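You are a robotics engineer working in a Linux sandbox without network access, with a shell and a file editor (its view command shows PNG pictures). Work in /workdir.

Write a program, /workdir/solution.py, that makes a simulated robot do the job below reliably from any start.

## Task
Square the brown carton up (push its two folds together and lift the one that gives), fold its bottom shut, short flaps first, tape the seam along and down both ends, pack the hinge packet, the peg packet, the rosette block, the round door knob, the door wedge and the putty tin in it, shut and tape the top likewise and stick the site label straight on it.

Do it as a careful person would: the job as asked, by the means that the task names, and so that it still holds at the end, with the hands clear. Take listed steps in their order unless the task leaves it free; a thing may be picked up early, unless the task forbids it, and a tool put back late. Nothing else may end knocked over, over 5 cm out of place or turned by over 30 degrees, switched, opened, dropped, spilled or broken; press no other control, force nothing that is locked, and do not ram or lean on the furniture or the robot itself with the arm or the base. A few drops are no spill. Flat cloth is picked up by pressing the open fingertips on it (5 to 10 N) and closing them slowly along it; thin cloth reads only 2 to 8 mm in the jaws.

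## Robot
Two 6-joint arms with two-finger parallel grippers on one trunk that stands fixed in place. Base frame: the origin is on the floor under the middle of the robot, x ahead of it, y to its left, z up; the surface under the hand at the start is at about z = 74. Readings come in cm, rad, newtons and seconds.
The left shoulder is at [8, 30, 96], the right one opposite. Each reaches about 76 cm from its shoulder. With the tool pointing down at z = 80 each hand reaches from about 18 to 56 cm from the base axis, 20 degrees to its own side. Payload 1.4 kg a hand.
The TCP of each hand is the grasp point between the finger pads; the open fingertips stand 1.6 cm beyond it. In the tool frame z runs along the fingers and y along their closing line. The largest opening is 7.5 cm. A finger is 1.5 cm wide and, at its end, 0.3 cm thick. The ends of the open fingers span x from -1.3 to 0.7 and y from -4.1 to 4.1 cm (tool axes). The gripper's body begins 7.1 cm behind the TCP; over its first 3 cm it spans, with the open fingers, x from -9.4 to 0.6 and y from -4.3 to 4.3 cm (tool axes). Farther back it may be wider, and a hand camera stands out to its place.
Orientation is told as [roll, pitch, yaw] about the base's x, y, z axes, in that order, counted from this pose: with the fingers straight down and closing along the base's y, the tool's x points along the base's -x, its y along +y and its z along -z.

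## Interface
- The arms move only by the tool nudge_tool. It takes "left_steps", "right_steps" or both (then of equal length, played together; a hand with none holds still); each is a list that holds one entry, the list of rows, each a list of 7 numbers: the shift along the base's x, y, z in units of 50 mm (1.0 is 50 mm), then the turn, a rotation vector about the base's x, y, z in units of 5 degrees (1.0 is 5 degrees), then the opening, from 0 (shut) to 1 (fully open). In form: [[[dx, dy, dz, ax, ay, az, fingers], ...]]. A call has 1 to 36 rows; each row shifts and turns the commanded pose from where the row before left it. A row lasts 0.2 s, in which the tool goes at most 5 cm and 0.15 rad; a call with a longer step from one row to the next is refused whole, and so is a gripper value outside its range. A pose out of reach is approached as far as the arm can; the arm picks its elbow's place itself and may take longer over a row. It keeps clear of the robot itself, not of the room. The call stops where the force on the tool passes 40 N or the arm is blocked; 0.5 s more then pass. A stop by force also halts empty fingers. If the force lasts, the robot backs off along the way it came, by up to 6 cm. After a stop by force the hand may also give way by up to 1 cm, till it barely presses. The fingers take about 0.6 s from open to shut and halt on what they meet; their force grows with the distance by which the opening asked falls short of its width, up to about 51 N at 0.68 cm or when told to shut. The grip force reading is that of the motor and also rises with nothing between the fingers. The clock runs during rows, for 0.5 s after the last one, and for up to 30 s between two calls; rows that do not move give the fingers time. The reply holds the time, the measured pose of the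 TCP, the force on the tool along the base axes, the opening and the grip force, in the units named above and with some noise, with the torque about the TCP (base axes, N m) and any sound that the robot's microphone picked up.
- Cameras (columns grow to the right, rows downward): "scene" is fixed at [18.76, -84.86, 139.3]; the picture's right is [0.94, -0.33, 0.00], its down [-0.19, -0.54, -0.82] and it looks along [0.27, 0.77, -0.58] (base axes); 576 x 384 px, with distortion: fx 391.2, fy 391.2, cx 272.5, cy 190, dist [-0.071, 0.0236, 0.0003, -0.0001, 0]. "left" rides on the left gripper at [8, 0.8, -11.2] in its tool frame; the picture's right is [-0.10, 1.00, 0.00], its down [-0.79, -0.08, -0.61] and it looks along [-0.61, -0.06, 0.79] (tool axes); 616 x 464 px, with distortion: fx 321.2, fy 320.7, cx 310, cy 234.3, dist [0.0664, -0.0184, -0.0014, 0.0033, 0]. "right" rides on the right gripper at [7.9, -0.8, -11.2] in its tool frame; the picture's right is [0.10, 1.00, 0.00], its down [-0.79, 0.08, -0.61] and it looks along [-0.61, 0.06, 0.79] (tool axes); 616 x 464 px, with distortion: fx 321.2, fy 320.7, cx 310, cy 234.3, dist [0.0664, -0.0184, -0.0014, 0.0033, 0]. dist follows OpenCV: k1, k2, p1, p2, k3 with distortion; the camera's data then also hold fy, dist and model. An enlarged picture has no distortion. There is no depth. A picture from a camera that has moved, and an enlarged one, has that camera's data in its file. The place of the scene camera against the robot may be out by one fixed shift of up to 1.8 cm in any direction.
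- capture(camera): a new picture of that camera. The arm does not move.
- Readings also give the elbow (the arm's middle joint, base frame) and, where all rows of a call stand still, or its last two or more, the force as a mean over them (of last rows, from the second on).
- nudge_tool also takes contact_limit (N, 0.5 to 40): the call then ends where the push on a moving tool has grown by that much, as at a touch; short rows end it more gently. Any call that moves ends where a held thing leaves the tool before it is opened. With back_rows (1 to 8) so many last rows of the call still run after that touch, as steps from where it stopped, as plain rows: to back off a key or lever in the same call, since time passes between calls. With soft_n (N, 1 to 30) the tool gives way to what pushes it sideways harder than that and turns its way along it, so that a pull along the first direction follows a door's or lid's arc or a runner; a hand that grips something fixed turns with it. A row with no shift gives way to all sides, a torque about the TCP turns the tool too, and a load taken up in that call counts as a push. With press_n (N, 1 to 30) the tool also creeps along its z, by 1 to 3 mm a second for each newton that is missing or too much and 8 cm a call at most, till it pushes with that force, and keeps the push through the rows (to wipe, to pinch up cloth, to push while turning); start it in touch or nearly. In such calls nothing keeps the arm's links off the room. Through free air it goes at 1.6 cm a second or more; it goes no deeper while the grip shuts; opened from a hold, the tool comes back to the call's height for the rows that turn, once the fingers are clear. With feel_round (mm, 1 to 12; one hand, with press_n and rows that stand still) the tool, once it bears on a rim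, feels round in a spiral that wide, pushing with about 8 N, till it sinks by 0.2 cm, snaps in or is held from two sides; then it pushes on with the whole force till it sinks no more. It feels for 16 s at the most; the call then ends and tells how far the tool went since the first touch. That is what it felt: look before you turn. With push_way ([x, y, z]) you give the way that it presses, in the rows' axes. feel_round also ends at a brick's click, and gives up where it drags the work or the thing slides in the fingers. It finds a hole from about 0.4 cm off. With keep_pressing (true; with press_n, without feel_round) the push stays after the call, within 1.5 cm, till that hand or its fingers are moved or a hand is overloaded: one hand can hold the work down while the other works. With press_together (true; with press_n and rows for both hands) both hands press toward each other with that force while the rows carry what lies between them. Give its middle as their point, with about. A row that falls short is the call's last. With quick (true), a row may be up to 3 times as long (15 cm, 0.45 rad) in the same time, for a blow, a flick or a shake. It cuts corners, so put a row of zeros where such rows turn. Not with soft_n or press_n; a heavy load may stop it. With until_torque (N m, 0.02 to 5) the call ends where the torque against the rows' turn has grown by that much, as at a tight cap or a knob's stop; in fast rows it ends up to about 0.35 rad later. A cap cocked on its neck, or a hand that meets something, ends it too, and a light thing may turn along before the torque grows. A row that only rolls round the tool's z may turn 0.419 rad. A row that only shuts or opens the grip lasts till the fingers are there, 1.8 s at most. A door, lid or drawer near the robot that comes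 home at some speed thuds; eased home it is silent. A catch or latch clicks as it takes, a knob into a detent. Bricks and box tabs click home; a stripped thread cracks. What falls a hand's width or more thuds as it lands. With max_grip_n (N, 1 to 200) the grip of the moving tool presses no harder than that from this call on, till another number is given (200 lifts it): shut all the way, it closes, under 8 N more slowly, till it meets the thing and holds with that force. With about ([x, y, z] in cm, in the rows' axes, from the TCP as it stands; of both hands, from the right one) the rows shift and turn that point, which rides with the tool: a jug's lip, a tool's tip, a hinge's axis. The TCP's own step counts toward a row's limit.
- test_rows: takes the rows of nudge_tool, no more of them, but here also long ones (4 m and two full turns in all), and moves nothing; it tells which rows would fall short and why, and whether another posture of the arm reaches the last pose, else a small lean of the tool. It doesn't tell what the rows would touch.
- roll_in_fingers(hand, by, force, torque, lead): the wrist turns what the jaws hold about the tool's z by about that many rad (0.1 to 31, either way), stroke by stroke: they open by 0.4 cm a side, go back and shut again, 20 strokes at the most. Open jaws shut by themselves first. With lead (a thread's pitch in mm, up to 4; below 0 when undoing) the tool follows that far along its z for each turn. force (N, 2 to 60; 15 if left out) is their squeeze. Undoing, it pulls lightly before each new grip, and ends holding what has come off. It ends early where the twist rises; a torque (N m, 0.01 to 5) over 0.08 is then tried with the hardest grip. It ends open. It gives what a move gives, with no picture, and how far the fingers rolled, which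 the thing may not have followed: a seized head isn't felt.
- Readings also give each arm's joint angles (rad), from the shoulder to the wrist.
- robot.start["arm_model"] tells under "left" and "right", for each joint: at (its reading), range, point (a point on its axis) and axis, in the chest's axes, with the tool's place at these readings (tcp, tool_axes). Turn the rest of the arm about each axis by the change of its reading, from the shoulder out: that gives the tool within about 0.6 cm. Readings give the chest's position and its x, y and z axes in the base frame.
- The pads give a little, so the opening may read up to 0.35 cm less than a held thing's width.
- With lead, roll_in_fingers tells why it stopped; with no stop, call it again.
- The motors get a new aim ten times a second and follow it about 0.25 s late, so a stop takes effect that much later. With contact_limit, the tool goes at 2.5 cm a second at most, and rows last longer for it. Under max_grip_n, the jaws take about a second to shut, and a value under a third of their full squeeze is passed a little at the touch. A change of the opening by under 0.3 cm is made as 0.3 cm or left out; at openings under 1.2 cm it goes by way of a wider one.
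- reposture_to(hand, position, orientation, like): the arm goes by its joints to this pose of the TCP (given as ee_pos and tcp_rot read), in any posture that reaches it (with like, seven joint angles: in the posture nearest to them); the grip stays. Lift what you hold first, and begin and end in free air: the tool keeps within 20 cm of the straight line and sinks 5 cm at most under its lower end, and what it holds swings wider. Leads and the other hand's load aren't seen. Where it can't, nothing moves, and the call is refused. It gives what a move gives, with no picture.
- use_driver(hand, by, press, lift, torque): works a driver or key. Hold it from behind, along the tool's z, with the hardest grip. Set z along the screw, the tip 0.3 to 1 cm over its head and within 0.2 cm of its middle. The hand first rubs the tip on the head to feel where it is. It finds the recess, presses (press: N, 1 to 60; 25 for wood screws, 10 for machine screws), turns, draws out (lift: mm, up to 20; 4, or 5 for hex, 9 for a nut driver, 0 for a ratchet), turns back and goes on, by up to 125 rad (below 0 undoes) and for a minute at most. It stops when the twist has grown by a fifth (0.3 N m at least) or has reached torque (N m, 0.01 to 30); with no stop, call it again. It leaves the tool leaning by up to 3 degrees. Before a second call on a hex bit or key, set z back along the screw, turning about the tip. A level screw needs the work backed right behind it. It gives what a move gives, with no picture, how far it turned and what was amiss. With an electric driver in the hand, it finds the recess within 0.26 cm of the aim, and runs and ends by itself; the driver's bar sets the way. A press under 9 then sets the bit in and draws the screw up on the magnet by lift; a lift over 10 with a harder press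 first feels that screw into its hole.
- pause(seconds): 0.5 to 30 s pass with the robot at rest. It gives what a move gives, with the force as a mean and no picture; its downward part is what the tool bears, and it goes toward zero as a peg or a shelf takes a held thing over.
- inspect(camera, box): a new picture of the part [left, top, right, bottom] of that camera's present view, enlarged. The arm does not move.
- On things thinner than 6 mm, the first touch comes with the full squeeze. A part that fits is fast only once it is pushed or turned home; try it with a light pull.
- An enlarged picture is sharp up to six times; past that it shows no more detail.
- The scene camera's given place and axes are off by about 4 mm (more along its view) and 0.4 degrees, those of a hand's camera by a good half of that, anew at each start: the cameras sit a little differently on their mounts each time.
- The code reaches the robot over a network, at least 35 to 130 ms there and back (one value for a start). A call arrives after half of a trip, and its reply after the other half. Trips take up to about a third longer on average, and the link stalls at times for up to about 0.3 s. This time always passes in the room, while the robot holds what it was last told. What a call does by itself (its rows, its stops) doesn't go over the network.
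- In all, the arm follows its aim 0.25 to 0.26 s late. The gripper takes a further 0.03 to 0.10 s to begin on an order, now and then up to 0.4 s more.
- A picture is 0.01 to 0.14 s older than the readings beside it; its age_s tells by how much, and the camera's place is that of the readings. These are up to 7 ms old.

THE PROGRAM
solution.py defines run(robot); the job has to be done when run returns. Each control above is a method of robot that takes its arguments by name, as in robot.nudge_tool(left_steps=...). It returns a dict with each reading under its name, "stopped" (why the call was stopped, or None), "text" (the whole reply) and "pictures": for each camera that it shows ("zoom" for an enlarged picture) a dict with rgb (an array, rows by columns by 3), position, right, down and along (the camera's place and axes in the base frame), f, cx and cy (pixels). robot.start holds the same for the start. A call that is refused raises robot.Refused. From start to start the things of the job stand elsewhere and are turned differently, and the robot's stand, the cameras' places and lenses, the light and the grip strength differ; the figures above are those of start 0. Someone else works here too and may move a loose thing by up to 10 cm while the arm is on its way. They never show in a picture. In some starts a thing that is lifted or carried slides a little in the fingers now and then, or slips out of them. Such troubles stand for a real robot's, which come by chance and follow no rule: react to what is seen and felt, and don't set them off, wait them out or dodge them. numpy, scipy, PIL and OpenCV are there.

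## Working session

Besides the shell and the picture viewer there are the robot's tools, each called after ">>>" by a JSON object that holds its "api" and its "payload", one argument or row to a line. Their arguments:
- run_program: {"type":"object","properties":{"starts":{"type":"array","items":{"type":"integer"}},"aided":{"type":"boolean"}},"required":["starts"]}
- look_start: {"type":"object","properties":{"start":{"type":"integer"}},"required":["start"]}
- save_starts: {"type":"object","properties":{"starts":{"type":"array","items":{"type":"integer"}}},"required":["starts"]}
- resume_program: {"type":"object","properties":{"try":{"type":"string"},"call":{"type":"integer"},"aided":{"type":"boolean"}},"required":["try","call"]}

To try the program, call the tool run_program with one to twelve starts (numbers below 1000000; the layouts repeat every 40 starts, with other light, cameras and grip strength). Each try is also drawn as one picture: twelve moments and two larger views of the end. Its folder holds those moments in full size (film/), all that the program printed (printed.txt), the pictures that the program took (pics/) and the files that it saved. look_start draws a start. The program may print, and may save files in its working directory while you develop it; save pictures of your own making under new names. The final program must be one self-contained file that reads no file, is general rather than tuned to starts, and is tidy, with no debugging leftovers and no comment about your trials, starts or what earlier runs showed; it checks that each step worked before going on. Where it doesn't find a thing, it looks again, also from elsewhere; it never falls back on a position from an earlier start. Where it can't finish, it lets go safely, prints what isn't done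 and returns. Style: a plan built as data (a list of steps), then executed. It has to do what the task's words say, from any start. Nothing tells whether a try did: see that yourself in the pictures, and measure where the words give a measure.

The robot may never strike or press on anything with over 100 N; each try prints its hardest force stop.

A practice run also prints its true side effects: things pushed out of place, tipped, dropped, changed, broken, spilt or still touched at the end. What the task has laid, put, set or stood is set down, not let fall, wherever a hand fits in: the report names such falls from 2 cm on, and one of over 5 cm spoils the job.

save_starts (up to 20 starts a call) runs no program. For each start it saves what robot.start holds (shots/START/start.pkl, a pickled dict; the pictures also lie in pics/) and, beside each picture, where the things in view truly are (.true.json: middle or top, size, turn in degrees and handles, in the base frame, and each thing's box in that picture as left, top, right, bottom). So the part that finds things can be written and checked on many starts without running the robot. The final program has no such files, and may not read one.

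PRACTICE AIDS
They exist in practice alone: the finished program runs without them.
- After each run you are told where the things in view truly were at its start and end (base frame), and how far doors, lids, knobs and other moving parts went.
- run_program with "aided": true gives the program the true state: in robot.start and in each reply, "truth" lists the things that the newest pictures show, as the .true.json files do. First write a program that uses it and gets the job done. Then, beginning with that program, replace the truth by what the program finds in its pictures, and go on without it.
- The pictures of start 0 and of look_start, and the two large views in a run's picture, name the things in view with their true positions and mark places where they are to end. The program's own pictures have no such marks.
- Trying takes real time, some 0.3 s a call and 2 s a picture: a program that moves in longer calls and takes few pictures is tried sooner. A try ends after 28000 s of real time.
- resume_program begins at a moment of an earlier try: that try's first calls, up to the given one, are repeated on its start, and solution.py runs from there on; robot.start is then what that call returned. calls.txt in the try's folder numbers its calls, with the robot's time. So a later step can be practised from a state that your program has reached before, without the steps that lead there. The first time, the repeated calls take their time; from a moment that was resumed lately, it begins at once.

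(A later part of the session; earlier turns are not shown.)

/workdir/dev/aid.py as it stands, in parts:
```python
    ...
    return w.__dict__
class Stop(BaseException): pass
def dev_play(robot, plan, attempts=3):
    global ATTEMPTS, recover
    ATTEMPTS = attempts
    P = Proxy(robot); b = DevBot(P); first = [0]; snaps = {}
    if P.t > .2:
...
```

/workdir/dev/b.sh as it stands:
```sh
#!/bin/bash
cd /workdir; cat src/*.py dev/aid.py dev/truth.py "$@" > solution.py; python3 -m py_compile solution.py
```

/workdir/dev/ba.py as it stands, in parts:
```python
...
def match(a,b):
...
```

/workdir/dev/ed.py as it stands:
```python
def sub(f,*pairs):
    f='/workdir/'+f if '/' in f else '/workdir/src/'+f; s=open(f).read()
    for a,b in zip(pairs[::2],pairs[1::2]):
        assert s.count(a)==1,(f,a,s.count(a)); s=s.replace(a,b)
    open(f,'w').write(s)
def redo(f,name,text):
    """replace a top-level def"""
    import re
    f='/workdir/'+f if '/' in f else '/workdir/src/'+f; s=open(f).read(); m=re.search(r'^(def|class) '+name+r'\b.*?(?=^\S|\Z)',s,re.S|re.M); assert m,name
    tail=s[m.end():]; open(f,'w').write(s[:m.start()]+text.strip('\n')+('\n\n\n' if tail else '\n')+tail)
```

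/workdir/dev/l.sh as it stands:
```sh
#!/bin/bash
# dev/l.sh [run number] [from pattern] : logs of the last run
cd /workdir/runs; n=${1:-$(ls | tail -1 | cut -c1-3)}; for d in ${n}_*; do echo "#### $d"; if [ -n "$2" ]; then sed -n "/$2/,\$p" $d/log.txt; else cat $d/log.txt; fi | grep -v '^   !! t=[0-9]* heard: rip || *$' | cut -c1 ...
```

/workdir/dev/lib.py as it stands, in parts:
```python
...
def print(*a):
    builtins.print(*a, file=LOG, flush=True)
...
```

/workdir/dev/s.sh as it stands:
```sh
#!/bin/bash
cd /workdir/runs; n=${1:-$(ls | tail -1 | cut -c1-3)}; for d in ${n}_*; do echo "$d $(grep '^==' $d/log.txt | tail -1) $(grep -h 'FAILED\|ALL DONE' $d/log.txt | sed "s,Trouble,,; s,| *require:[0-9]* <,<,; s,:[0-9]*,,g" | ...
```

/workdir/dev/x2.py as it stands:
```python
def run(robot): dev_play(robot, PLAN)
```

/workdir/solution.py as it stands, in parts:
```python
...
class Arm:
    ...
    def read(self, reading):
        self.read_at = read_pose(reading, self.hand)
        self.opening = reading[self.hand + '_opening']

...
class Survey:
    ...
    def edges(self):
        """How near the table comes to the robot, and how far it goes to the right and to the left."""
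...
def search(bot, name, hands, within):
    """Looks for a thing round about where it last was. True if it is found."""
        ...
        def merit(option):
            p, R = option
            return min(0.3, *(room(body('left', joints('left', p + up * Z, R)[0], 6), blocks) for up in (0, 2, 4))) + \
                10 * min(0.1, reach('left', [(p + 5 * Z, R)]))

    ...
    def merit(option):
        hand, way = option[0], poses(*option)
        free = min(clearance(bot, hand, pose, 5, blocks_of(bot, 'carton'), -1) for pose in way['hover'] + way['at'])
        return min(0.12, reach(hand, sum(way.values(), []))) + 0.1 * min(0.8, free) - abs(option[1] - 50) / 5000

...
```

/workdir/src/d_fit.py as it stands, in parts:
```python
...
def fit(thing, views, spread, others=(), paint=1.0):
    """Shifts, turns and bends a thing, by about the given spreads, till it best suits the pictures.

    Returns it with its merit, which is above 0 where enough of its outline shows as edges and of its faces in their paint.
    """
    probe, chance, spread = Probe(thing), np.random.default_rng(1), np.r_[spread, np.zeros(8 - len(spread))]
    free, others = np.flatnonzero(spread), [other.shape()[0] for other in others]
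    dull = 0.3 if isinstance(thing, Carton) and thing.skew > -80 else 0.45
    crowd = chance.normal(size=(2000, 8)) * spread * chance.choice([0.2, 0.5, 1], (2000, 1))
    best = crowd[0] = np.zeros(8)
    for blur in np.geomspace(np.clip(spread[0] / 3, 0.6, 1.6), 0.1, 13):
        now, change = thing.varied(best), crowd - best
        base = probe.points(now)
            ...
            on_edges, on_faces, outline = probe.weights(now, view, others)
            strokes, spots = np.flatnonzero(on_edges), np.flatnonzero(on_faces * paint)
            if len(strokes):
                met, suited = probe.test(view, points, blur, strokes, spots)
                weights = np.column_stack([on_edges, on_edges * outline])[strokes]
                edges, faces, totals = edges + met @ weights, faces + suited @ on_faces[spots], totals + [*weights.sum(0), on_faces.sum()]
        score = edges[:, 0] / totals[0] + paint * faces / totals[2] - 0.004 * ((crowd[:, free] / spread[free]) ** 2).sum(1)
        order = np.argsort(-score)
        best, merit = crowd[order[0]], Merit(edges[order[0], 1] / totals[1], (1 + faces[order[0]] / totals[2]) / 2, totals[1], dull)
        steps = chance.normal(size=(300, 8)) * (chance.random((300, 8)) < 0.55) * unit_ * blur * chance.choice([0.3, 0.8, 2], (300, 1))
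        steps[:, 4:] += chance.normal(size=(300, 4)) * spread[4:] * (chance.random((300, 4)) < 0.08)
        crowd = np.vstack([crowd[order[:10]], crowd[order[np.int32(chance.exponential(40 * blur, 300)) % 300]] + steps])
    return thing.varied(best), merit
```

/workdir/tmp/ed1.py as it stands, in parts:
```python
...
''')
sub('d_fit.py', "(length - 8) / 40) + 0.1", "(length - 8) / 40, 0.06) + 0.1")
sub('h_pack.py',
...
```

```bash
cd /workdir; dev/s.sh; W=170 dev/l.sh | grep -v "<roll>\|^\[ *-\?[0-9]\|<cut>\|tape \|heard: rip" | head -90
```

```text
110_start49 == 57 let_go t=1247.0 call=632 cpu=0 mb=382 ALL DONE
#### 110_start49
resumed /workdir/runs/107_start49/index.pkl 614.2 0.06 pack_one
   seen xy=[42.6  2.4] yaw=4 skew=1 up=[-4 -3  1 -1] m=0.10[  0.55   0.85 205.23] | err [-0.2  0. ] 0 sk -1 fl [-3 -3  0 -3] lo [90 90 90 90]
   seen peg packet [72.4 47.2] 103 m=0.12[ 0.9   0.65 25.3 ] | err [0.1 0.3] -0
[over] t=628 l p=[74.5 47.5 79.6] dp=[-0.1 -0.2 -0.5] dR=[-0.  1. -1.] P=[-2.3 -0.9  2.2] op=2.21 q=[-15  78  39   4  89   0] lag=[ 1 -2  2  0  1 -1]
[drawn] t=634 l p=[67.3 45.9 78.2] dp=[0.5 0.1 0.1] dR=[ 1. -1. -1.] P=[-9.5 -2.9  2.2] op=2.21 q=[-15  60  83 -23  90  -1] lag=[ 1 -1  3  5  1  0]
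   seen peg packet [65.1 45. ] 104 m=0.11[ 0.81  0.7  25.85] | err [ 0. -0.] 0
   seen peg packet [65.4 45.1] 104 m=0.11[ 0.89  0.6  24.78] | err [0.3 0.1] -0
[over] t=647 l p=[68.2 45.8 80. ] dp=[0.2 0.  0.5] dR=[-0. -0.  0.] P=[ 0.  -0.4  0.4] op=2.21 q=[-14  71  40  29  90   0] lag=[ 1 -2  1  0  1  0]
[drawn] t=654 l p=[60.6 43.9 77.5] dp=[ 0.3  0.1 -0. ] dR=[-0. -0.  0.] P=[-4.8 -1.8  0.7] op=2.21 q=[-14  52  84   3  90   0] lag=[ 1 -1  3  4  1  0]
   seen peg packet [57.5 43.2] 105 m=0.12[ 0.82  0.76 25.87] | err [0.  0.1] -1
set by peg packet (180, 35, 0.0) 15 [50.43 41.91 75.7 ] -165
   seen peg packet [57.4 43.3] 105 m=0.13[ 0.88  0.78 30.29] | err [-0.1  0.3] -0
[low] t=668 l p=[57.5 44.  76.4] dp=[0.4 0.3 0.2] dR=[ 0. -1.  0.] P=[ 0.1 -0.8  0.5] op=7.51 q=[-21  68  50  55  56 -79] lag=[ 0  0  2 -1  0  0]
   <shut> t=669 peg p  err [0.4 0. ] dz 0.0 yaw 14 tilt 1 op 4.12
   <down> t=679 peg p  err [ 0.1 -0.2] dz 0.0 yaw 0 tilt 1 op 4.12
put in peg packet (180, 5, -0.65)
   seen peg packet [50.5 41.8] -165 m=0.13[ 0.81  0.88 24.12] | err [-0.1  0. ] 0
[low] t=690 l p=[51.2 41.9 76.2] dp=[ 0.1 -0.1  0. ] dR=[-0. -0. -0.] P=[ 0.1 -0.5  1.2] op=7.51 q=[-15  61  62  52  90   0] lag=[1 0 0 1 0 1]
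   <shut> t=692 peg p  err [ 0.2 -0.2] dz 0.0 yaw 1 tilt 1 op 4.07
   seen xy=[42.8  2.4] yaw=5 skew=1 up=[-6 -1  1 -3] m=0.07[  0.46   0.64 143.98] | err [-0.1 -0. ] 1 sk -1 fl [-5 -1  0 -4] lo [90 90 90 90]
   <above> t=705 peg p  err [-0.1  1.6] dz 2.5 yaw 0 tilt 10 op 4.07
   <down> t=707 peg p  err [0.4 0.3] dz -0.1 yaw 1 tilt 9 op 4.07
[down] t=707 l p=[45.9  2.2 77.1] dp=[0.1 0.2 0.3] dR=[ 0. -0.  0.] P=[-0.1 -0.7  1.7] op=4.07 q=[ 40  56  69  45  93 -46] lag=[ 1  0 -1  0  0  0]
   <in> t=712 peg p  err [0.5 0.4] dz -0.3 yaw 2 tilt 3 op 5.36
   <in> t=712 xy=[42.8  2.4] yaw=4 skew=2 up=[-2  0  1  1] lo=[90 90 90 90] op 5.36 7.49
== 31 pack_one t=712.0 call=361 cpu=13 mb=241
   seen xy=[42.8  2.3] yaw=5 skew=1 up=[-4 -4  2 -1] m=0.09[  0.47   0.84 205.65] | err [-0.1 -0.1] 1 sk -1 fl [-3 -4  1 -2] lo [90 90 90 90]
put in round door knob (0, 10, 0.0)
   seen round door knob [44.  58.1] 0 m=0.10[ 0.86  0.59 24.77] | err [-0.3  0.4] -0
[low] t=726 l p=[44.  58.1 76.1] dp=[ 0.1  0.  -0.1] dR=[ 0. -0. -0.] P=[-0.1 -0.6  2.7] op=7.45 q=[-35  57  70  44  84 -35] lag=[ 1 -2  1 -1  1 -1]
   <shut> t=728 round  err [ 0.3 -0.2] dz 0.0 yaw 0 tilt 0 op 4.54
   seen xy=[42.8  2.3] yaw=4 skew=1 up=[-4 -1  1 -2] m=0.07[  0.43   0.65 142.12] | err [-0.  -0.1] 0 sk -1 fl [-2 -1  0 -3] lo [90 90 90 90]
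   <above> t=742 round  err [-0.4 -0. ] dz 2.4 yaw 0 tilt 9 op 4.54
   <down> t=744 round  err [-0.1 -0.2] dz -0.0 yaw 0 tilt 10 op 4.54
[down] t=744 l p=[45.8  2.7 80.3] dp=[-0.  0.  0.] dR=[ 0. -0.  0.] P=[-0.5 -0.2  2.3] op=4.54 q=[ 38  49  75  42  89 -48] lag=[ 0  0  1 -1  0 -1]
   <in> t=749 round  err [ 0.2 -0.4] dz -0.3 yaw 0 tilt 3 op 5.72
   <in> t=749 xy=[42.8  2.4] yaw=4 skew=2 up=[-2  0  1  1] lo=[90 90 90 90] op 5.72 7.49
== 32 pack_one t=748.7 call=382 cpu=4 mb=270
   seen xy=[42.8  2.2] yaw=4 skew=1 up=[-5 -3  1 -1] m=0.09[  0.48   0.82 208.39] | err [-0.1 -0.2] 0 sk -1 fl [-3 -3 -1 -2] lo [90 90 90 90]
set by putty tin (15, 40, 0.0) 0 [49.5  50.29 75.7 ] 10
   seen putty tin [63.9 56. ] 0 m=0.12[ 0.88  0.68 14.37] | err [0.1 0.4] -0
[low] t=763 l p=[63.6 55.8 76. ] dp=[ 0.1 -0.1 -0.2] dR=[-0. -0.  0.] P=[-0.5 -0.7  1.3] op=7.51 q=[-25  71  50  19  83  -8] lag=[ 1  0  3 -2  1  1]
   <shut> t=765 putty  err [-0.1 -0.3] dz 0.0 yaw 0 tilt 0 op 5.26
   <down> t=774 putty  err [ 0.1 -0.4] dz 0.3 yaw 0 tilt 0 op 5.26
put in putty tin (0, 10, 0.0)
   seen putty tin [49.6 49.9] 10 m=0.11[ 0.86  0.62 18.87] | err [ 0.1 -0. ] -0
[low] t=785 l p=[49.5 50.1 76.3] dp=[0.1 0.2 0.1] dR=[ 1. -0.  0.] P=[ 0.4 -0.8  1. ] op=7.45 q=[-24  58  67  45  88 -14] lag=[ 0 -2  2 -2  1  1]
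   <shut> t=787 putty  err [ 0.  -0.2] dz 0.0 yaw 0 tilt 0 op 5.2
   seen xy=[42.8  2.3] yaw=4 skew=1 up=[-9 -2  1 -3] m=0.06[  0.44   0.57 151.23] | err [-0.1 -0. ] 0 sk -1 fl [-8 -2  0 -5] lo [90 90 90 90]
   <above> t=801 putty  err [0.6 0. ] dz 2.6 yaw 0 tilt 3 op 5.2
   <down> t=802 putty  err [0.1 0.1] dz -0.2 yaw 0 tilt 5 op 5.2
[down] t=802 l p=[39.8  2.  79.7] dp=[ 0.1 -0.1 -0. ] dR=[-0. -0.  0.] P=[-0.3 -0.2  3.1] op=5.2 q=[ 39  50  75  52  79 -45] lag=[ 0  0  0  0 -1  0]
   <in> t=807 putty  err [-0.1 -0.1] dz -0.4 yaw 0 tilt 3 op 6.32
   <in> t=807 xy=[42.8  2.4] yaw=4 skew=2 up=[-2  0  1  1] lo=[90 90 90 90] op 6.32 7.49
== 33 pack_one t=807.3 call=420 cpu=5 mb=307
   <over> t=846 xy=[42.8  2.4] yaw=4 skew=2 up=[154 141   1  -1] lo=[90 90 90 90] op 7.51 7.49
   seen xy=[42.6  2.4] yaw=4 skew=1 up=[95 88  2 -1] m=0.10[  0.58   0.83 192.11] | err [-0.2  0. ] 0 sk -1 fl [ 1  2  1 -2] lo [90 90 90 90]
== 34 fold_short_flaps t=850.9 call=425 cpu=2 mb=319
   <pinch> t=859 xy=[42.6  2.4] yaw=3 skew=2 up=[94 86 -1 -1] lo=[90 90 90 90] op 0.29 0.29
   <48> t=862 xy=[44.3 -5. ] yaw=-1 skew=1 up=[94 88 46 47] lo=[90 90 90 90] op 0.29 0.29
   <near> t=864 xy=[44.3 -5.1] yaw=-2 skew=1 up=[94 89 59 47] lo=[90 90 90 90] op 0.29 0.29
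   <trap> t=865 xy=[44.3 -5.1] yaw=-2 skew=1 up=[94 89 59 56] lo=[90 90 90 90] op 0.29 0.32
   <out> t=867 xy=[44.3 -5.1] yaw=-2 skew=1 up=[94 89 60 56] lo=[90 90 90 90] op 0.97 0.32
   <straddle> t=873 xy=[44.4 -5.1] yaw=-2 skew=1 up=[94 89 60 56] lo=[90 90 90 90] op 7.51 0.32
   height [0.8  5.64 2.66] 0.32
   <right out> t=876 xy=[43.1 -5.5] yaw=-5 skew=1 up=[94 89 77 65] lo=[90 90 90 90] op 7.51 0.85
   seen xy=[42.4 -6. ] yaw=-5 skew=0 up=[90 90 90 90] m=0.10[ 0.56  0.89 61.05] | err [-0.6 -0.4] 0 sk -1 fl [-4  0  0  1] lo [90 90 90 90]
== 35 fold_long_flaps t=880.1 call=440 cpu=1 mb=319
   seen gun [ 37.3 -46. ] 32 m=0.09[ 0.45  0.83 69.71] | err [ 0.3 -0.3] 2
   seen gun [ 37.1 -45.9] 30 m=0.06[ 0.28  0.7  38.14] | err [ 0.1 -0.2] -1
   <taken> t=895  centre err [0.  0.2 0. ] rot [-0.  0. -0.]
== 38 fetch_gun t=896.8 call=451 cpu=1 mb=319
   sight 0.76 -0.6 0.4
   <sight> t=906  centre err [-0.1 -0.1  0.3] rot [-0.  2.  0.] roller [ -0.2 -15.9   3.8] P [ 2.  0. -2.] xy=[43.  -5.5] yaw=-5 skew=1 up=[94 90 90 90] lo=[90 90 90 90]
   <end> t=935  centre err [0.6 0.  0.1] rot [-0.  2.  1.] roller [ 0.1 13.   1.8] P [-0. -0.  1.] xy=[43.  -5.5] yaw=-5 skew=1 up=[94 90 90 90] lo=[90 90 90 90]
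   !! t=939 heard: snap || 
   <over> t=952  centre err [ 0.3  0.3 -0.3] rot [-0.  2.  0.]
   <laid>  off [ 1.2 -0.4  0. ] yaw -0.23 tilt 0
== 41 lay_gun_by t=956.1 call=475 cpu=0 mb=319
   seen xy=[42.8 -5.6] yaw=-5 skew=0 up=[90 90 90 90] m=0.08[  0.55   0.64 146.72] | err [-0.2 -0.1] 1 sk -1 fl [-4  0  0  0] lo [90 90 90 90]
== 42 check_strip t=966.5 call=477 cpu=1 mb=347
== 43 swap_ends t=966.5 call=477 cpu=0 mb=347
   <swivel> t=978 xy=[43.7 -5.1] yaw=105 skew=1 up=[94 90 90 90] lo=[90 90 90 90] op 0.0 0.0
   seen xy=[43.6 -5.2] yaw=-74 skew=0 up=[90 90 90 90] m=0.08[  0.52   0.7  264.33] | err [-0.2 -0.1] 1 sk -1 fl [ 0 -4  0  0] lo [90 90 90 90]
   <swivel> t=992 xy=[44.6 -5.1] yaw=1 skew=1 up=[90 93 90 90] lo=[90 90 90 90] op 0.0 0.0
   seen xy=[44.4 -4.9] yaw=2 skew=0 up=[90 90 90 90] m=0.08[  0.56   0.69 140.49] | err [-0.2  0.2] 0 sk -1 fl [ 0 -3  0  0] lo [90 90 90 90]
== 45 set_straight t=995.7 call=491 cpu=3 mb=354
== 46 hold_down t=1002.1 call=495 cpu=0 mb=354
   seen gun [ 37.1 -46.4] 32 m=0.09[ 0.43  0.83 73.1 ] | err [ 0.2 -0.4] 2
```

```bash
cd /workdir; cat > tmp/ed2.py <<'EOF'
import sys; sys.path.insert(0, 'dev')
from ed import *
redo('d_fit.py', 'Merit', '''
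def merit_of(edges, paint, length, dull):
    """Above 0 where a long enough outline shows as edges and the faces show in their paint."""
    return min(edges - 0.22, (paint - dull) / 2, (length - 8) / 40, 0.06) + 0.1 * (edges + paint - 1)
''')
sub('d_fit.py', "Merit(edges[order", "merit_of(edges[order",
 '''    """Shifts, turns and bends a thing, by about the given spreads, till it best suits the pictures.

    Returns it with its merit, which is above 0 where enough of its outline shows as edges and of its faces in their paint.
    """''', '''    """Shifts, turns and bends a thing, by about the given spreads, till it best suits the pictures; returns it with its merit."""''')
sub('dev/aid.py', "class Stop(BaseException): pass", '''class Stop(BaseException): pass
class Merit(float): pass
_merit_of = merit_of
def merit_of(*a):
    m = Merit(_merit_of(*a)); m.parts = np.round(a[:3], 2); return m''')
EOF
python3 tmp/ed2.py
cat > dev/fin.py <<'EOF'
"""python3 dev/fin.py [out] : the tidy program, without the dev calls"""
import glob,re,sys,ast
src=''.join(open(f).read() for f in sorted(glob.glob('/workdir/src/*.py')))
DEV=re.compile(r"(spy|spy_gun|spy_item|spy_label|show|note|seen)\(|bot\.known\['target'\] =|bot\.look\('right'\)$")
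out=[]
for line in src.split('\n'):
    ind=re.match(' *',line)[0]; parts=line.strip().split('; ')
    if DEV.match(parts[0]) or (len(parts)>1 and any(DEV.match(p) for p in parts)):
        keep=[p for p in parts if not DEV.match(p)]
        out+= [ind+p for p in keep]
    else: out.append(line)
text='\n'.join(out); ast.parse(text)
assert not re.search(r"\b(spy\w*|show|note)\(|[^.\w]seen\(|'target'",text)
open(sys.argv[1] if sys.argv[1:] else '/workdir/solution.py','w').write(text); print(len(out),'lines, longest',max(map(len,out)))
EOF
python3 dev/fin.py tmp/final.py; python3 -m pyflakes tmp/final.py 2>&1 | head; dev/b.sh dev/x2.py; grep -n "Merit" dev/*.py | head
```

```text
2324 lines, longest 148
python3.13: No module named pyflakes
dev/aid.py:64:class Merit(float): pass
dev/aid.py:67:    m = Merit(_merit_of(*a)); m.parts = np.round(a[:3], 2); return m
```

>>> {"api": "run_program", "payload": {
  "starts": [89,91,94,95,82,87,90,99],
  "aided": true
}}

```text
start 89: the program ran to its end; ended at 1534 s after 785 calls; force stops 0; side effects: none; picture: runs/111_start89/film.png
truly, at the start (base frame, cm): brown carton middle [49.5, 22.0, 74.2], turned -88.0 degrees; hinge packet middle [40.8, 40.5, 75.4], turned -28.0 degrees; brown carton inside top [45.1, 21.8, 82.8], turned -88.0 degrees; peg packet middle [73.4, 47.2, 75.7], turned -77.0 degrees; rosette block middle [53.8, 51.0, 75.2], turned -68.0 degrees; round door knob middle [45.4, 58.0, 75.9], turned 170.0 degrees; door wedge middle [65.3, 38.6, 75.5], turned -10.0 degrees; putty tin middle [64.9, 55.9, 75.7], turned -59.0 degrees; site label middle [63.0, -31.9, 81.5], turned -97.0 degrees; brown carton back bottom flap middle [40.8, 4.7, 75.2], turned to 0.0 degrees (shut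 90.0, open 0.0); brown carton right bottom flap middle [41.3, 1.2, 74.5], turned to -0.0 degrees (shut 90.0, open 0.0); brown carton left bottom flap middle [40.4, 25.2, 74.9], turned to 0.0 degrees (shut 90.0, open 0.0); brown carton back wall middle [50.2, 5.0, 75.2], turned to 178.0 degrees (shut 90.0, open 0.0); brown carton front bottom flap middle [40.2, 21.6, 74.2], turned to 0.0 degrees (shut 90.0, open 0.0); brown carton left wall middle [49.4, 25.5, 74.9], turned to 2.0 degrees (shut 90.0, open 0.0); brown carton back top flap middle [59.6, 5.4, 75.2], turned to 0.0 degrees (shut 90.0, open 0.0)
truly, at the end (base frame, cm): brown carton middle [54.3, 8.7, 79.2], turned -86.0 degrees; site label middle [41.6, 7.4, 84.5], turned 5.0 degrees; brown carton left wall middle [44.9, 20.2, 79.2], turned to 88.7 degrees (shut 90.0, open 0.0); brown carton back top flap middle [41.3, 7.6, 84.3], turned to 90.2 degrees (shut 90.0, open 0.0); brown carton back wall middle [37.0, 7.3, 79.2], turned to 91.3 degrees (shut 90.0, open 0.0); brown carton front top flap middle [50.0, 8.5, 84.3], turned to 90.1 degrees (shut 90.0, open 0.0)
truly, parts that move: brown carton back bottom flap turns from 90 (shut) to 0 (open) degrees: 0 at the start, -3.4 to 90.5 on the way, 90 at the end; brown carton right bottom flap turns from 90 (shut) to 0 (open) degrees: -0 at the start, -1.5 to 165.5 on the way, 89.7 at the end; brown carton left bottom flap turns from 90 (shut) to 0 (open) degrees: 0 at the start, 0 to 163.2 on the way, 89.7 at the end; brown carton back wall turns from 90 (shut) to 0 (open) degrees: 178 at the start, 45 to 178 on the way, 91.3 at the end; brown carton front bottom flap turns from 90 (shut) to 0 (open) degrees: 0 at the start, -0.1 to 90.4 on the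 way, 90 at the end; brown carton left wall turns from 90 (shut) to 0 (open) degrees: 2 at the start, 2 to 131.1 on the way, 88.7 at the end; brown carton back top flap turns from 90 (shut) to 0 (open) degrees: 0 at the start, -0.8 to 90.4 on the way, 90.2 at the end; brown carton left top flap turns from 90 (shut) to 0 (open) degrees: 0 at the start, 0 to 140.7 on the way, 90 at the end
Trying again to pack thing 4 of 6: the peg packet has slipped from the fingers.
Trying again to fold the top shut and tape its seam: the gun has slipped from the fingers.

start 91: the program ran to its end; ended at 1313 s after 636 calls; force stops 1, the hardest at 40 N; side effects: none; picture: runs/111_start91/film.png
truly, at the start (base frame, cm): hinge packet middle [40.1, 39.3, 75.4], turned 23.0 degrees; brown carton inside top [46.8, 21.3, 82.8], turned -100.0 degrees; peg packet middle [43.7, 54.0, 75.7], turned 103.0 degrees; rosette block middle [52.8, 38.5, 75.2], turned 99.0 degrees; round door knob middle [51.9, 47.8, 75.9], turned 76.0 degrees; door wedge middle [66.9, 41.5, 75.5], turned 0.0 degrees; putty tin middle [67.4, 51.9, 75.7], turned 117.0 degrees; site label middle [36.6, -39.1, 81.5], turned -82.0 degrees; brown carton back bottom flap middle [39.0, 5.3, 75.2], turned to 0.0 degrees (shut 90.0, open 0.0); brown carton right bottom flap middle [38.8, 1.8, 74.5], turned to -0.0 degrees (shut 90.0, open 0.0); brown carton back wall middle [48.3, 3.8, 75.2], turned to 178.0 degrees (shut 90.0, open 0.0); brown carton right wall middle [47.7, 0.3, 74.5], turned to 2.0 degrees (shut 90.0, open 0.0); brown carton front bottom flap middle [41.9, 22.1, 74.2], turned to 0.0 degrees (shut 90.0, open 0.0); brown carton left bottom flap middle [42.9, 25.5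, 74.9], turned to 0.0 degrees (shut 90.0, open 0.0); brown carton back top flap middle [57.5, 2.2, 75.2], turned to 0.0 degrees (shut 90.0, open 0.0); brown carton left wall middle [51.8, 24.0, 74.9], turned to 2.0 degrees (shut 90.0, open 0.0)
truly, at the end (base frame, cm): brown carton middle [51.0, 2.5, 79.2], turned -90.0 degrees; site label middle [38.4, 3.1, 84.5], turned 0.0 degrees; label feeder middle [39.2, -38.7, 77.7], turned -82.0 degrees; brown carton left wall middle [42.3, 14.5, 79.2], turned to 88.7 degrees (shut 90.0, open 0.0); brown carton right wall middle [42.3, -9.9, 79.2], turned to 88.7 degrees (shut 90.0, open 0.0); brown carton right top flap middle [42.2, -5.6, 83.7], turned to 93.4 degrees (shut 90.0, open 0.0); brown carton back top flap middle [38.0, 2.1, 84.3], turned to 90.2 degrees (shut 90.0, open 0.0); blue tape gun middle [52.6, -18.4, 76.9], turned -8.0 degrees; brown carton back wall middle [33.6, 2.1, 79.2], turned to 91.3 degrees (shut 90.0, open 0.0)
truly, parts that move: brown carton back bottom flap turns from 90 (shut) to 0 (open) degrees: 0 at the start, -1.5 to 90.4 on the way, 90 at the end; brown carton right bottom flap turns from 90 (shut) to 0 (open) degrees: -0 at the start, -0.2 to 164.8 on the way, 89.7 at the end; brown carton back wall turns from 90 (shut) to 0 (open) degrees: 178 at the start, 45 to 178 on the way, 91.3 at the end; brown carton right wall turns from 90 (shut) to 0 (open) degrees: 2 at the start, 2 to 135 on the way, 88.7 at the end; brown carton front bottom flap turns from 90 (shut) to 0 (open) degrees: 0 at the start, -0.1 to 90.4 on the way, 90 at the end; brown carton left bottom flap turns from 90 (shut) to 0 (open) degrees: 0 at the start, -0.4 to 162.5 on the way, 89.7 at the end; brown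 carton back top flap turns from 90 (shut) to 0 (open) degrees: 0 at the start, -1.6 to 90.4 on the way, 90.2 at the end; brown carton left wall turns from 90 (shut) to 0 (open) degrees: 2 at the start, 2 to 131.3 on the way, 88.7 at the end
Trying again to fold the bottom shut and tape its seam: a move was stopped.

start 94: the program ran to its end; ended at 1295 s after 629 calls; force stops 0; side effects: none; picture: runs/111_start94/film.png
truly, at the start (base frame, cm): brown carton middle [53.4, 9.0, 74.2], turned -83.0 degrees; hinge packet middle [31.2, 4.0, 75.4], turned 144.0 degrees; brown carton inside top [48.9, 8.4, 82.8], turned -83.0 degrees; peg packet middle [53.2, 50.0, 75.7], turned 44.0 degrees; rosette block middle [31.8, 38.0, 75.2], turned -95.0 degrees; round door knob middle [33.5, 28.1, 75.9], turned -126.0 degrees; door wedge middle [42.9, 31.1, 75.5], turned -76.0 degrees; putty tin middle [36.4, 46.3, 75.7], turned -65.0 degrees; brown carton front bottom flap middle [44.1, 7.8, 74.2], turned to 0.0 degrees (shut 90.0, open 0.0); brown carton left bottom flap middle [44.0, 11.4, 74.9], turned to 0.0 degrees (shut 90.0, open 0.0); brown carton back bottom flap middle [46.2, -9.0, 75.2], turned to 0.0 degrees (shut 90.0, open 0.0); brown carton right bottom flap middle [47.1, -12.5, 74.5], turned to -0.0 degrees (shut 90.0, open 0.0); brown carton left wall middle [52.9, 12.5, 74.9], turned to 2.0 degrees (shut 90.0, open 0.0); brown carton back wall middle [55.5, -7.8, 75.2], turned to 178.0 degrees (shut 90.0, open 0.0); blue tape gun middle [46.5, -27.5, 76.9], turned -4.0 degrees; brown carton left top flap middle [61.8, 13.6, 74.9], turned to 0.0 degrees (shut 90.0, open 0.0)
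truly, at the end (base frame, cm): brown carton middle [50.6, -5.0, 79.2], turned -92.0 degrees; site label middle [37.5, -4.3, 84.5], turned -1.0 degrees; label feeder middle [32.8, -48.2, 77.7], turned -84.0 degrees; brown carton right wall middle [41.5, -17.0, 79.2], turned to 89.0 degrees (shut 90.0, open 0.0); brown carton right top flap middle [41.6, -12.7, 83.7], turned to 92.9 degrees (shut 90.0, open 0.0); blue tape gun middle [48.1, -27.7, 76.9], turned -6.0 degrees; brown carton back top flap middle [37.5, -4.9, 84.3], turned to 90.1 degrees (shut 90.0, open 0.0); brown carton back wall middle [33.2, -4.7, 79.2], turned to 91.0 degrees (shut 90.0, open 0.0); brown carton left wall middle [42.2, 7.3, 79.2], turned to 89.0 degrees (shut 90.0, open 0.0); brown carton front top flap middle [46.2, -4.8, 84.3], turned to 90.1 degrees (shut 90.0, open 0.0); brown carton left top flap middle [42.2, 3.0, 83.9], turned to 89.9 degrees (shut 90.0, open 0.0)
truly, parts that move: brown carton front bottom flap turns from 90 (shut) to 0 (open) degrees: 0 at the start, -1.3 to 90.5 on the way, 90 at the end; brown carton left bottom flap turns from 90 (shut) to 0 (open) degrees: 0 at the start, 0 to 163.5 on the way, 89.7 at the end; brown carton back bottom flap turns from 90 (shut) to 0 (open) degrees: 0 at the start, -1.4 to 90.5 on the way, 90 at the end; brown carton right bottom flap turns from 90 (shut) to 0 (open) degrees: -0 at the start, -1.2 to 163.5 on the way, 89.7 at the end; brown carton left wall turns from 90 (shut) to 0 (open) degrees: 2 at the start, 2 to 132.1 on the way, 89 at the end; brown carton back wall turns from 90 (shut) to 0 (open) degrees: 178 at the start, 45 to 178 on the way, 91 at the end; brown carton left top flap turns from 90 (shut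) to 0 (open) degrees: 0 at the start, 0 to 140.7 on the way, 89.9 at the end; brown carton front top flap turns from 90 (shut) to 0 (open) degrees: 0 at the start, -1.1 to 90.3 on the way, 90.1 at the end

start 95: the program ran to its end; ended at 1327 s after 625 calls; force stops 0; side effects: none; picture: runs/111_start95/film.png
truly, at the start (base frame, cm): brown carton middle [40.6, 14.6, 74.2], turned -69.0 degrees; hinge packet middle [32.9, 39.8, 75.4], turned 148.0 degrees; brown carton inside top [36.4, 12.9, 82.8], turned -69.0 degrees; peg packet middle [43.1, 53.9, 75.7], turned -153.0 degrees; rosette block middle [45.3, 43.4, 75.2], turned 112.0 degrees; round door knob middle [55.0, 43.0, 75.9], turned -123.0 degrees; door wedge middle [52.0, 33.8, 75.5], turned -19.0 degrees; putty tin middle [56.2, 55.2, 75.7], turned -83.0 degrees; site label middle [47.7, -38.8, 81.5], turned -84.0 degrees; brown carton front bottom flap middle [31.9, 11.1, 74.2], turned to 0.0 degrees (shut 90.0, open 0.0); brown carton left bottom flap middle [30.9, 14.6, 74.9], turned to 0.0 degrees (shut 90.0, open 0.0); brown carton back bottom flap middle [38.0, -4.7, 75.2], turned to 0.0 degrees (shut 90.0, open 0.0); brown carton left wall middle [39.3, 17.8, 74.9], turned to 2.0 degrees (shut 90.0, open 0.0); brown carton back wall middle [46.8, -1.3, 75.2], turned to 178.0 degrees (shut 90.0, open 0.0); brown carton left top flap middle [47.7, 21.1, 74.9], turned to 0.0 degrees (shut 90.0, open 0.0); brown carton front top flap middle [49.3, 18.0, 74.2], turned to 0.0 degrees (shut 90.0, open 0.0)
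truly, at the end (base frame, cm): brown carton middle [51.6, 0.1, 79.2], turned -89.0 degrees; site label middle [38.7, -0.3, 84.5], turned 2.0 degrees; label feeder middle [50.3, -38.5, 77.7], turned -84.0 degrees; brown carton left wall middle [42.7, 12.0, 79.2], turned to 89.3 degrees (shut 90.0, open 0.0); brown carton left top flap middle [42.8, 7.7, 83.9], turned to 89.8 degrees (shut 90.0, open 0.0); brown carton right wall middle [43.1, -12.4, 79.2], turned to 89.3 degrees (shut 90.0, open 0.0); brown carton right top flap middle [43.0, -8.1, 83.8], turned to 91.3 degrees (shut 90.0, open 0.0); brown carton back top flap middle [38.5, -0.4, 84.3], turned to 90.1 degrees (shut 90.0, open 0.0)
truly, parts that move: brown carton front bottom flap turns from 90 (shut) to 0 (open) degrees: 0 at the start, -0.5 to 90.7 on the way, 90 at the end; brown carton left bottom flap turns from 90 (shut) to 0 (open) degrees: 0 at the start, 0 to 163.8 on the way, 89.7 at the end; brown carton back bottom flap turns from 90 (shut) to 0 (open) degrees: 0 at the start, -2.2 to 90.6 on the way, 90 at the end; brown carton left wall turns from 90 (shut) to 0 (open) degrees: 2 at the start, 2 to 131.5 on the way, 89.3 at the end; brown carton back wall turns from 90 (shut) to 0 (open) degrees: 178 at the start, 45 to 178 on the way, 90.7 at the end; brown carton left top flap turns from 90 (shut) to 0 (open) degrees: 0 at the start, 0 to 140.7 on the way, 89.8 at the end; brown carton front top flap turns from 90 (shut) to 0 (open) degrees: 0 at the start, -0.2 to 90.3 on the way, 90 at the end; brown carton right bottom flap turns from 90 (shut) to 0 (open) degrees: -0 at the start, -0.2 to 164 on the way, 89.7 at the end
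Trying again to stick the label on: the label is not straight.

start 82: the program ran to its end; ended at 1408 s after 701 calls; force stops 0; side effects: none; picture: runs/111_start82/film.png
truly, at the start (base frame, cm): brown carton middle [53.5, 19.0, 74.2], turned -90.0 degrees; hinge packet middle [52.1, 36.5, 75.4], turned 106.0 degrees; brown carton inside top [49.0, 19.0, 82.8], turned -90.0 degrees; peg packet middle [42.1, 55.2, 75.7], turned -74.0 degrees; rosette block middle [42.2, 45.8, 75.2], turned -142.0 degrees; round door knob middle [61.7, 38.0, 75.9], turned 159.0 degrees; door wedge middle [55.3, 54.9, 75.5], turned -142.0 degrees; putty tin middle [71.7, 48.9, 75.7], turned 26.0 degrees; site label middle [52.0, -35.0, 81.5], turned -90.0 degrees; brown carton back bottom flap middle [44.1, 2.0, 75.2], turned to 0.0 degrees (shut 90.0, open 0.0); brown carton right bottom flap middle [44.5, -1.5, 74.5], turned to -0.0 degrees (shut 90.0, open 0.0); brown carton front bottom flap middle [44.1, 19.0, 74.2], turned to 0.0 degrees (shut 90.0, open 0.0); brown carton left bottom flap middle [44.5, 22.5, 74.9], turned to 0.0 degrees (shut 90.0, open 0.0); brown carton back wall middle [53.5, 2.0, 75.2], turned to 178.0 degrees (shut 90.0, open 0.0); brown carton left wall middle [53.5, 22.5, 74.9], turned to 2.0 degrees (shut 90.0, open 0.0); brown carton back top flap middle [62.9, 2.0, 75.2], turned to 0.0 degrees (shut 90.0, open 0.0)
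truly, at the end (base frame, cm): brown carton middle [53.8, 1.1, 79.2], turned -93.0 degrees; site label middle [40.9, 2.3, 84.5], turned -2.0 degrees; label feeder middle [54.6, -35.0, 77.7], turned -90.0 degrees; brown carton left wall middle [45.8, 13.6, 79.2], turned to 88.7 degrees (shut 90.0, open 0.0); brown carton left top flap middle [45.7, 9.2, 83.9], turned to 90.0 degrees (shut 90.0, open 0.0); brown carton right wall middle [44.5, -10.8, 79.2], turned to 88.7 degrees (shut 90.0, open 0.0); brown carton right top flap middle [44.6, -6.5, 83.8], turned to 92.2 degrees (shut 90.0, open 0.0); brown carton back top flap middle [40.8, 1.4, 84.3], turned to 90.2 degrees (shut 90.0, open 0.0); brown carton back wall middle [36.5, 1.7, 79.2], turned to 91.3 degrees (shut 90.0, open 0.0); blue tape gun middle [56.7, -20.5, 76.9], turned 8.0 degrees
truly, parts that move: brown carton back bottom flap turns from 90 (shut) to 0 (open) degrees: 0 at the start, -3 to 90.5 on the way, 90 at the end; brown carton right bottom flap turns from 90 (shut) to 0 (open) degrees: -0 at the start, -1.5 to 165.4 on the way, 89.7 at the end; brown carton front bottom flap turns from 90 (shut) to 0 (open) degrees: 0 at the start, -0.5 to 90.4 on the way, 90 at the end; brown carton left bottom flap turns from 90 (shut) to 0 (open) degrees: 0 at the start, -0.5 to 162.3 on the way, 89.7 at the end; brown carton back wall turns from 90 (shut) to 0 (open) degrees: 178 at the start, 45 to 178 on the way, 91.3 at the end; brown carton left wall turns from 90 (shut) to 0 (open) degrees: 2 at the start, 2 to 131.7 on the way, 88.7 at the end; brown carton back top flap turns from 90 (shut) to 0 (open) degrees: 0 at the start, -1 to 90.4 on the way, 90.2 at the end; brown carton front top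 flap turns from 90 (shut) to 0 (open) degrees: 0 at the start, -0.4 to 90.3 on the way, 90.1 at the end
Trying again to tape the bottom down its other end: the tape does not stick.

start 87: the program ran to its end; ended at 1533 s after 838 calls; force stops 0; side effects: none; picture: runs/111_start87/film.png
truly, at the start (base frame, cm): brown carton middle [38.5, 24.0, 74.2], turned -90.0 degrees; hinge packet middle [50.3, 41.2, 75.4], turned 5.0 degrees; brown carton inside top [34.0, 24.0, 82.8], turned -90.0 degrees; peg packet middle [27.4, 49.8, 75.7], turned -84.0 degrees; rosette block middle [57.2, 30.5, 75.2], turned 14.0 degrees; round door knob middle [58.5, 55.0, 75.9], turned -109.0 degrees; door wedge middle [28.2, 61.7, 75.5], turned 146.0 degrees; putty tin middle [37.0, 43.8, 75.7], turned 153.0 degrees; site label middle [37.0, -30.0, 81.5], turned -90.0 degrees; brown carton back bottom flap middle [29.1, 7.0, 75.2], turned to 0.0 degrees (shut 90.0, open 0.0); brown carton back wall middle [38.5, 7.0, 75.2], turned to 178.0 degrees (shut 90.0, open 0.0); brown carton left bottom flap middle [29.5, 27.5, 74.9], turned to 0.0 degrees (shut 90.0, open 0.0); brown carton front bottom flap middle [29.1, 24.0, 74.2], turned to 0.0 degrees (shut 90.0, open 0.0); brown carton left wall middle [38.5, 27.5, 74.9], turned to 2.0 degrees (shut 90.0, open 0.0); brown carton back top flap middle [47.9, 7.0, 75.2], turned to 0.0 degrees (shut 90.0, open 0.0); blue tape gun middle [40.9, -15.3, 76.9], turned 5.0 degrees
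truly, at the end (base frame, cm): brown carton middle [50.6, 7.3, 79.2], turned -97.0 degrees; site label middle [37.4, 8.6, 84.5], turned -4.0 degrees; label feeder middle [39.6, -30.0, 77.7], turned -90.0 degrees; brown carton left wall middle [43.4, 20.3, 79.2], turned to 88.7 degrees (shut 90.0, open 0.0); brown carton back top flap middle [37.6, 8.5, 84.3], turned to 90.1 degrees (shut 90.0, open 0.0); blue tape gun middle [42.4, -14.9, 76.9], turned 7.0 degrees; brown carton back wall middle [33.3, 9.0, 79.2], turned to 91.3 degrees (shut 90.0, open 0.0); brown carton front top flap middle [46.3, 7.8, 84.3], turned to 90.1 degrees (shut 90.0, open 0.0); brown carton right wall middle [40.5, -3.9, 79.2], turned to 88.7 degrees (shut 90.0, open 0.0)
truly, parts that move: brown carton back bottom flap turns from 90 (shut) to 0 (open) degrees: 0 at the start, -1.5 to 90.5 on the way, 90 at the end; brown carton back wall turns from 90 (shut) to 0 (open) degrees: 178 at the start, 45 to 178 on the way, 91.3 at the end; brown carton left bottom flap turns from 90 (shut) to 0 (open) degrees: 0 at the start, -1.3 to 161.7 on the way, 89.7 at the end; brown carton front bottom flap turns from 90 (shut) to 0 (open) degrees: 0 at the start, -0.7 to 90.4 on the way, 90 at the end; brown carton left wall turns from 90 (shut) to 0 (open) degrees: 2 at the start, 2 to 132 on the way, 88.7 at the end; brown carton back top flap turns from 90 (shut) to 0 (open) degrees: 0 at the start, -0.9 to 90.3 on the way, 90.1 at the end; brown carton left top flap turns from 90 (shut) to 0 (open) degrees: 0 at the start, 0 to 140.7 on the way, 89.8 at the end; brown carton front top flap turns from 90 (shut) to 0 (open) degrees: 0 at the start, -1 to 90.3 on the way, 90.1 at the end
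Trying again to square the carton up: the fingertip does not find the edge of the lower flap.
Trying again to pack thing 3 of 6: the hinge packet has slipped from the fingers.
Trying again to pack thing 4 of 6: the rosette block is not in the fingers.
Trying again to pack thing 4 of 6: the rosette block is not in the fingers.

start 90: the program ran to its end; ended at 1392 s after 715 calls; force stops 0; side effects: none; picture: runs/111_start90/film.png
truly, at the start (base frame, cm): brown carton middle [38.5, 14.4, 74.2], turned -83.0 degrees; hinge packet middle [37.3, 33.7, 75.4], turned -168.0 degrees; brown carton inside top [34.1, 13.9, 82.8], turned -83.0 degrees; peg packet middle [59.1, 38.3, 75.7], turned -47.0 degrees; rosette block middle [45.6, 42.4, 75.2], turned -64.0 degrees; round door knob middle [62.1, 16.4, 75.9], turned 105.0 degrees; door wedge middle [63.4, 2.5, 75.5], turned 114.0 degrees; putty tin middle [35.5, 45.0, 75.7], turned 49.0 degrees; site label middle [52.3, -41.8, 81.5], turned -92.0 degrees; brown carton left wall middle [38.1, 17.9, 74.9], turned to 2.0 degrees (shut 90.0, open 0.0); brown carton left bottom flap middle [29.1, 16.8, 74.9], turned to 0.0 degrees (shut 90.0, open 0.0); brown carton left top flap middle [47.0, 19.0, 74.9], turned to 0.0 degrees (shut 90.0, open 0.0); brown carton front bottom flap middle [29.2, 13.3, 74.2], turned to 0.0 degrees (shut 90.0, open 0.0); brown carton front top flap middle [47.8, 15.5, 74.2], turned to 0.0 degrees (shut 90.0, open 0.0); label feeder middle [54.9, -41.9, 77.7], turned -92.0 degrees; blue tape gun middle [53.4, -22.9, 76.9], turned 7.0 degrees
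truly, at the end (base frame, cm): brown carton middle [50.2, -3.4, 79.2], turned -88.0 degrees; site label middle [37.5, -3.7, 84.5], turned 1.0 degrees; brown carton right wall middle [41.9, -16.0, 79.2], turned to 88.8 degrees (shut 90.0, open 0.0); brown carton right top flap middle [41.7, -11.7, 83.6], turned to 93.7 degrees (shut 90.0, open 0.0); label feeder middle [54.8, -41.9, 77.7], turned -92.0 degrees; brown carton back top flap middle [37.2, -4.1, 84.3], turned to 90.2 degrees (shut 90.0, open 0.0); brown carton left wall middle [41.2, 8.4, 79.2], turned to 88.8 degrees (shut 90.0, open 0.0); brown carton back wall middle [32.9, -4.2, 79.2], turned to 91.2 degrees (shut 90.0, open 0.0); blue tape gun middle [54.9, -23.0, 76.9], turned 9.0 degrees; brown carton front top flap middle [45.9, -3.5, 84.3], turned to 90.1 degrees (shut 90.0, open 0.0)
truly, parts that move: brown carton left wall turns from 90 (shut) to 0 (open) degrees: 2 at the start, 2 to 132.1 on the way, 88.8 at the end; brown carton left bottom flap turns from 90 (shut) to 0 (open) degrees: 0 at the start, 0 to 162.7 on the way, 89.7 at the end; brown carton left top flap turns from 90 (shut) to 0 (open) degrees: 0 at the start, 0 to 140.7 on the way, 89.9 at the end; brown carton front bottom flap turns from 90 (shut) to 0 (open) degrees: 0 at the start, -0.1 to 90.4 on the way, 90 at the end; brown carton front top flap turns from 90 (shut) to 0 (open) degrees: 0 at the start, -0.1 to 90.4 on the way, 90.1 at the end; brown carton right wall turns from 90 (shut) to 0 (open) degrees: 2 at the start, 2 to 135 on the way, 88.8 at the end; brown carton right top flap turns from 90 (shut) to 0 (open) degrees: -0 at the start, -1.4 to 154.1 on the way, 93.7 at the end; brown carton back wall turns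 from 90 (shut) to 0 (open) degrees: 178 at the start, 45 to 178 on the way, 91.2 at the end
Trying again to pack thing 1 of 6: the hinge packet has slipped from the fingers.

start 99: the program ran to its end; ended at 1550 s after 806 calls; force stops 0; side effects: none; picture: runs/111_start99/film.png
truly, at the start (base frame, cm): brown carton middle [41.4, 22.9, 74.2], turned -74.0 degrees; hinge packet middle [36.8, 40.8, 75.4], turned -164.0 degrees; brown carton inside top [37.1, 21.7, 82.8], turned -74.0 degrees; peg packet middle [38.4, 51.5, 75.7], turned 54.0 degrees; rosette block middle [51.0, 45.3, 75.2], turned -136.0 degrees; round door knob middle [60.5, 46.0, 75.9], turned 173.0 degrees; door wedge middle [72.9, 43.6, 75.5], turned 34.0 degrees; putty tin middle [48.1, 59.6, 75.7], turned 142.0 degrees; site label middle [38.0, -38.6, 81.5], turned -76.0 degrees; brown carton left bottom flap middle [31.8, 23.9, 74.9], turned to 0.0 degrees (shut 90.0, open 0.0); brown carton back bottom flap middle [36.9, 4.0, 75.2], turned to 0.0 degrees (shut 90.0, open 0.0); brown carton left wall middle [40.4, 26.3, 74.9], turned to 2.0 degrees (shut 90.0, open 0.0); brown carton front bottom flap middle [32.3, 20.4, 74.2], turned to 0.0 degrees (shut 90.0, open 0.0); brown carton back wall middle [45.9, 6.5, 75.2], turned to 178.0 degrees (shut 90.0, open 0.0); brown carton left top flap middle [49.1, 28.7, 74.9], turned to 0.0 degrees (shut 90.0, open 0.0); brown carton front top flap middle [50.4, 25.4, 74.2], turned to 0.0 degrees (shut 90.0, open 0.0)
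truly, at the end (base frame, cm): brown carton middle [50.9, 4.8, 79.2], turned -90.0 degrees; site label middle [38.0, 4.1, 84.5], turned 0.0 degrees; label feeder middle [40.6, -38.0, 77.7], turned -76.0 degrees; brown carton left wall middle [42.2, 16.8, 79.2], turned to 88.7 degrees (shut 90.0, open 0.0); blue tape gun middle [45.3, -17.7, 76.9], turned 7.0 degrees; brown carton back top flap middle [37.9, 4.4, 84.3], turned to 90.2 degrees (shut 90.0, open 0.0); brown carton right wall middle [42.2, -7.6, 79.2], turned to 88.7 degrees (shut 90.0, open 0.0); brown carton back wall middle [33.5, 4.4, 79.2], turned to 91.3 degrees (shut 90.0, open 0.0); brown carton right top flap middle [42.1, -3.3, 83.6], turned to 93.7 degrees (shut 90.0, open 0.0); brown carton front top flap middle [46.6, 4.8, 84.3], turned to 90.1 degrees (shut 90.0, open 0.0)
truly, parts that move: brown carton left bottom flap turns from 90 (shut) to 0 (open) degrees: 0 at the start, -0.4 to 162.8 on the way, 89.7 at the end; brown carton back bottom flap turns from 90 (shut) to 0 (open) degrees: 0 at the start, -1.3 to 90.5 on the way, 90.2 at the end; brown carton left wall turns from 90 (shut) to 0 (open) degrees: 2 at the start, 2 to 131 on the way, 88.7 at the end; brown carton front bottom flap turns from 90 (shut) to 0 (open) degrees: 0 at the start, -0.5 to 90.4 on the way, 90 at the end; brown carton back wall turns from 90 (shut) to 0 (open) degrees: 178 at the start, 45 to 178 on the way, 91.3 at the end; brown carton left top flap turns from 90 (shut) to 0 (open) degrees: 0 at the start, 0 to 140.7 on the way, 89.9 at the end; brown carton front top flap turns from 90 (shut) to 0 (open) degrees: 0 at the start, -1.2 to 90.3 on the way, 90.1 at the end; brown carton back top flap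 turns from 90 (shut) to 0 (open) degrees: 0 at the start, -1.1 to 90.4 on the way, 90.2 at the end
Trying again to tape the bottom down its other end: the tape does not stick.
Trying again to pack thing 2 of 6: the rosette block is not in the fingers.
Trying again to pack thing 2 of 6: the rosette block has slipped from the fingers.
```

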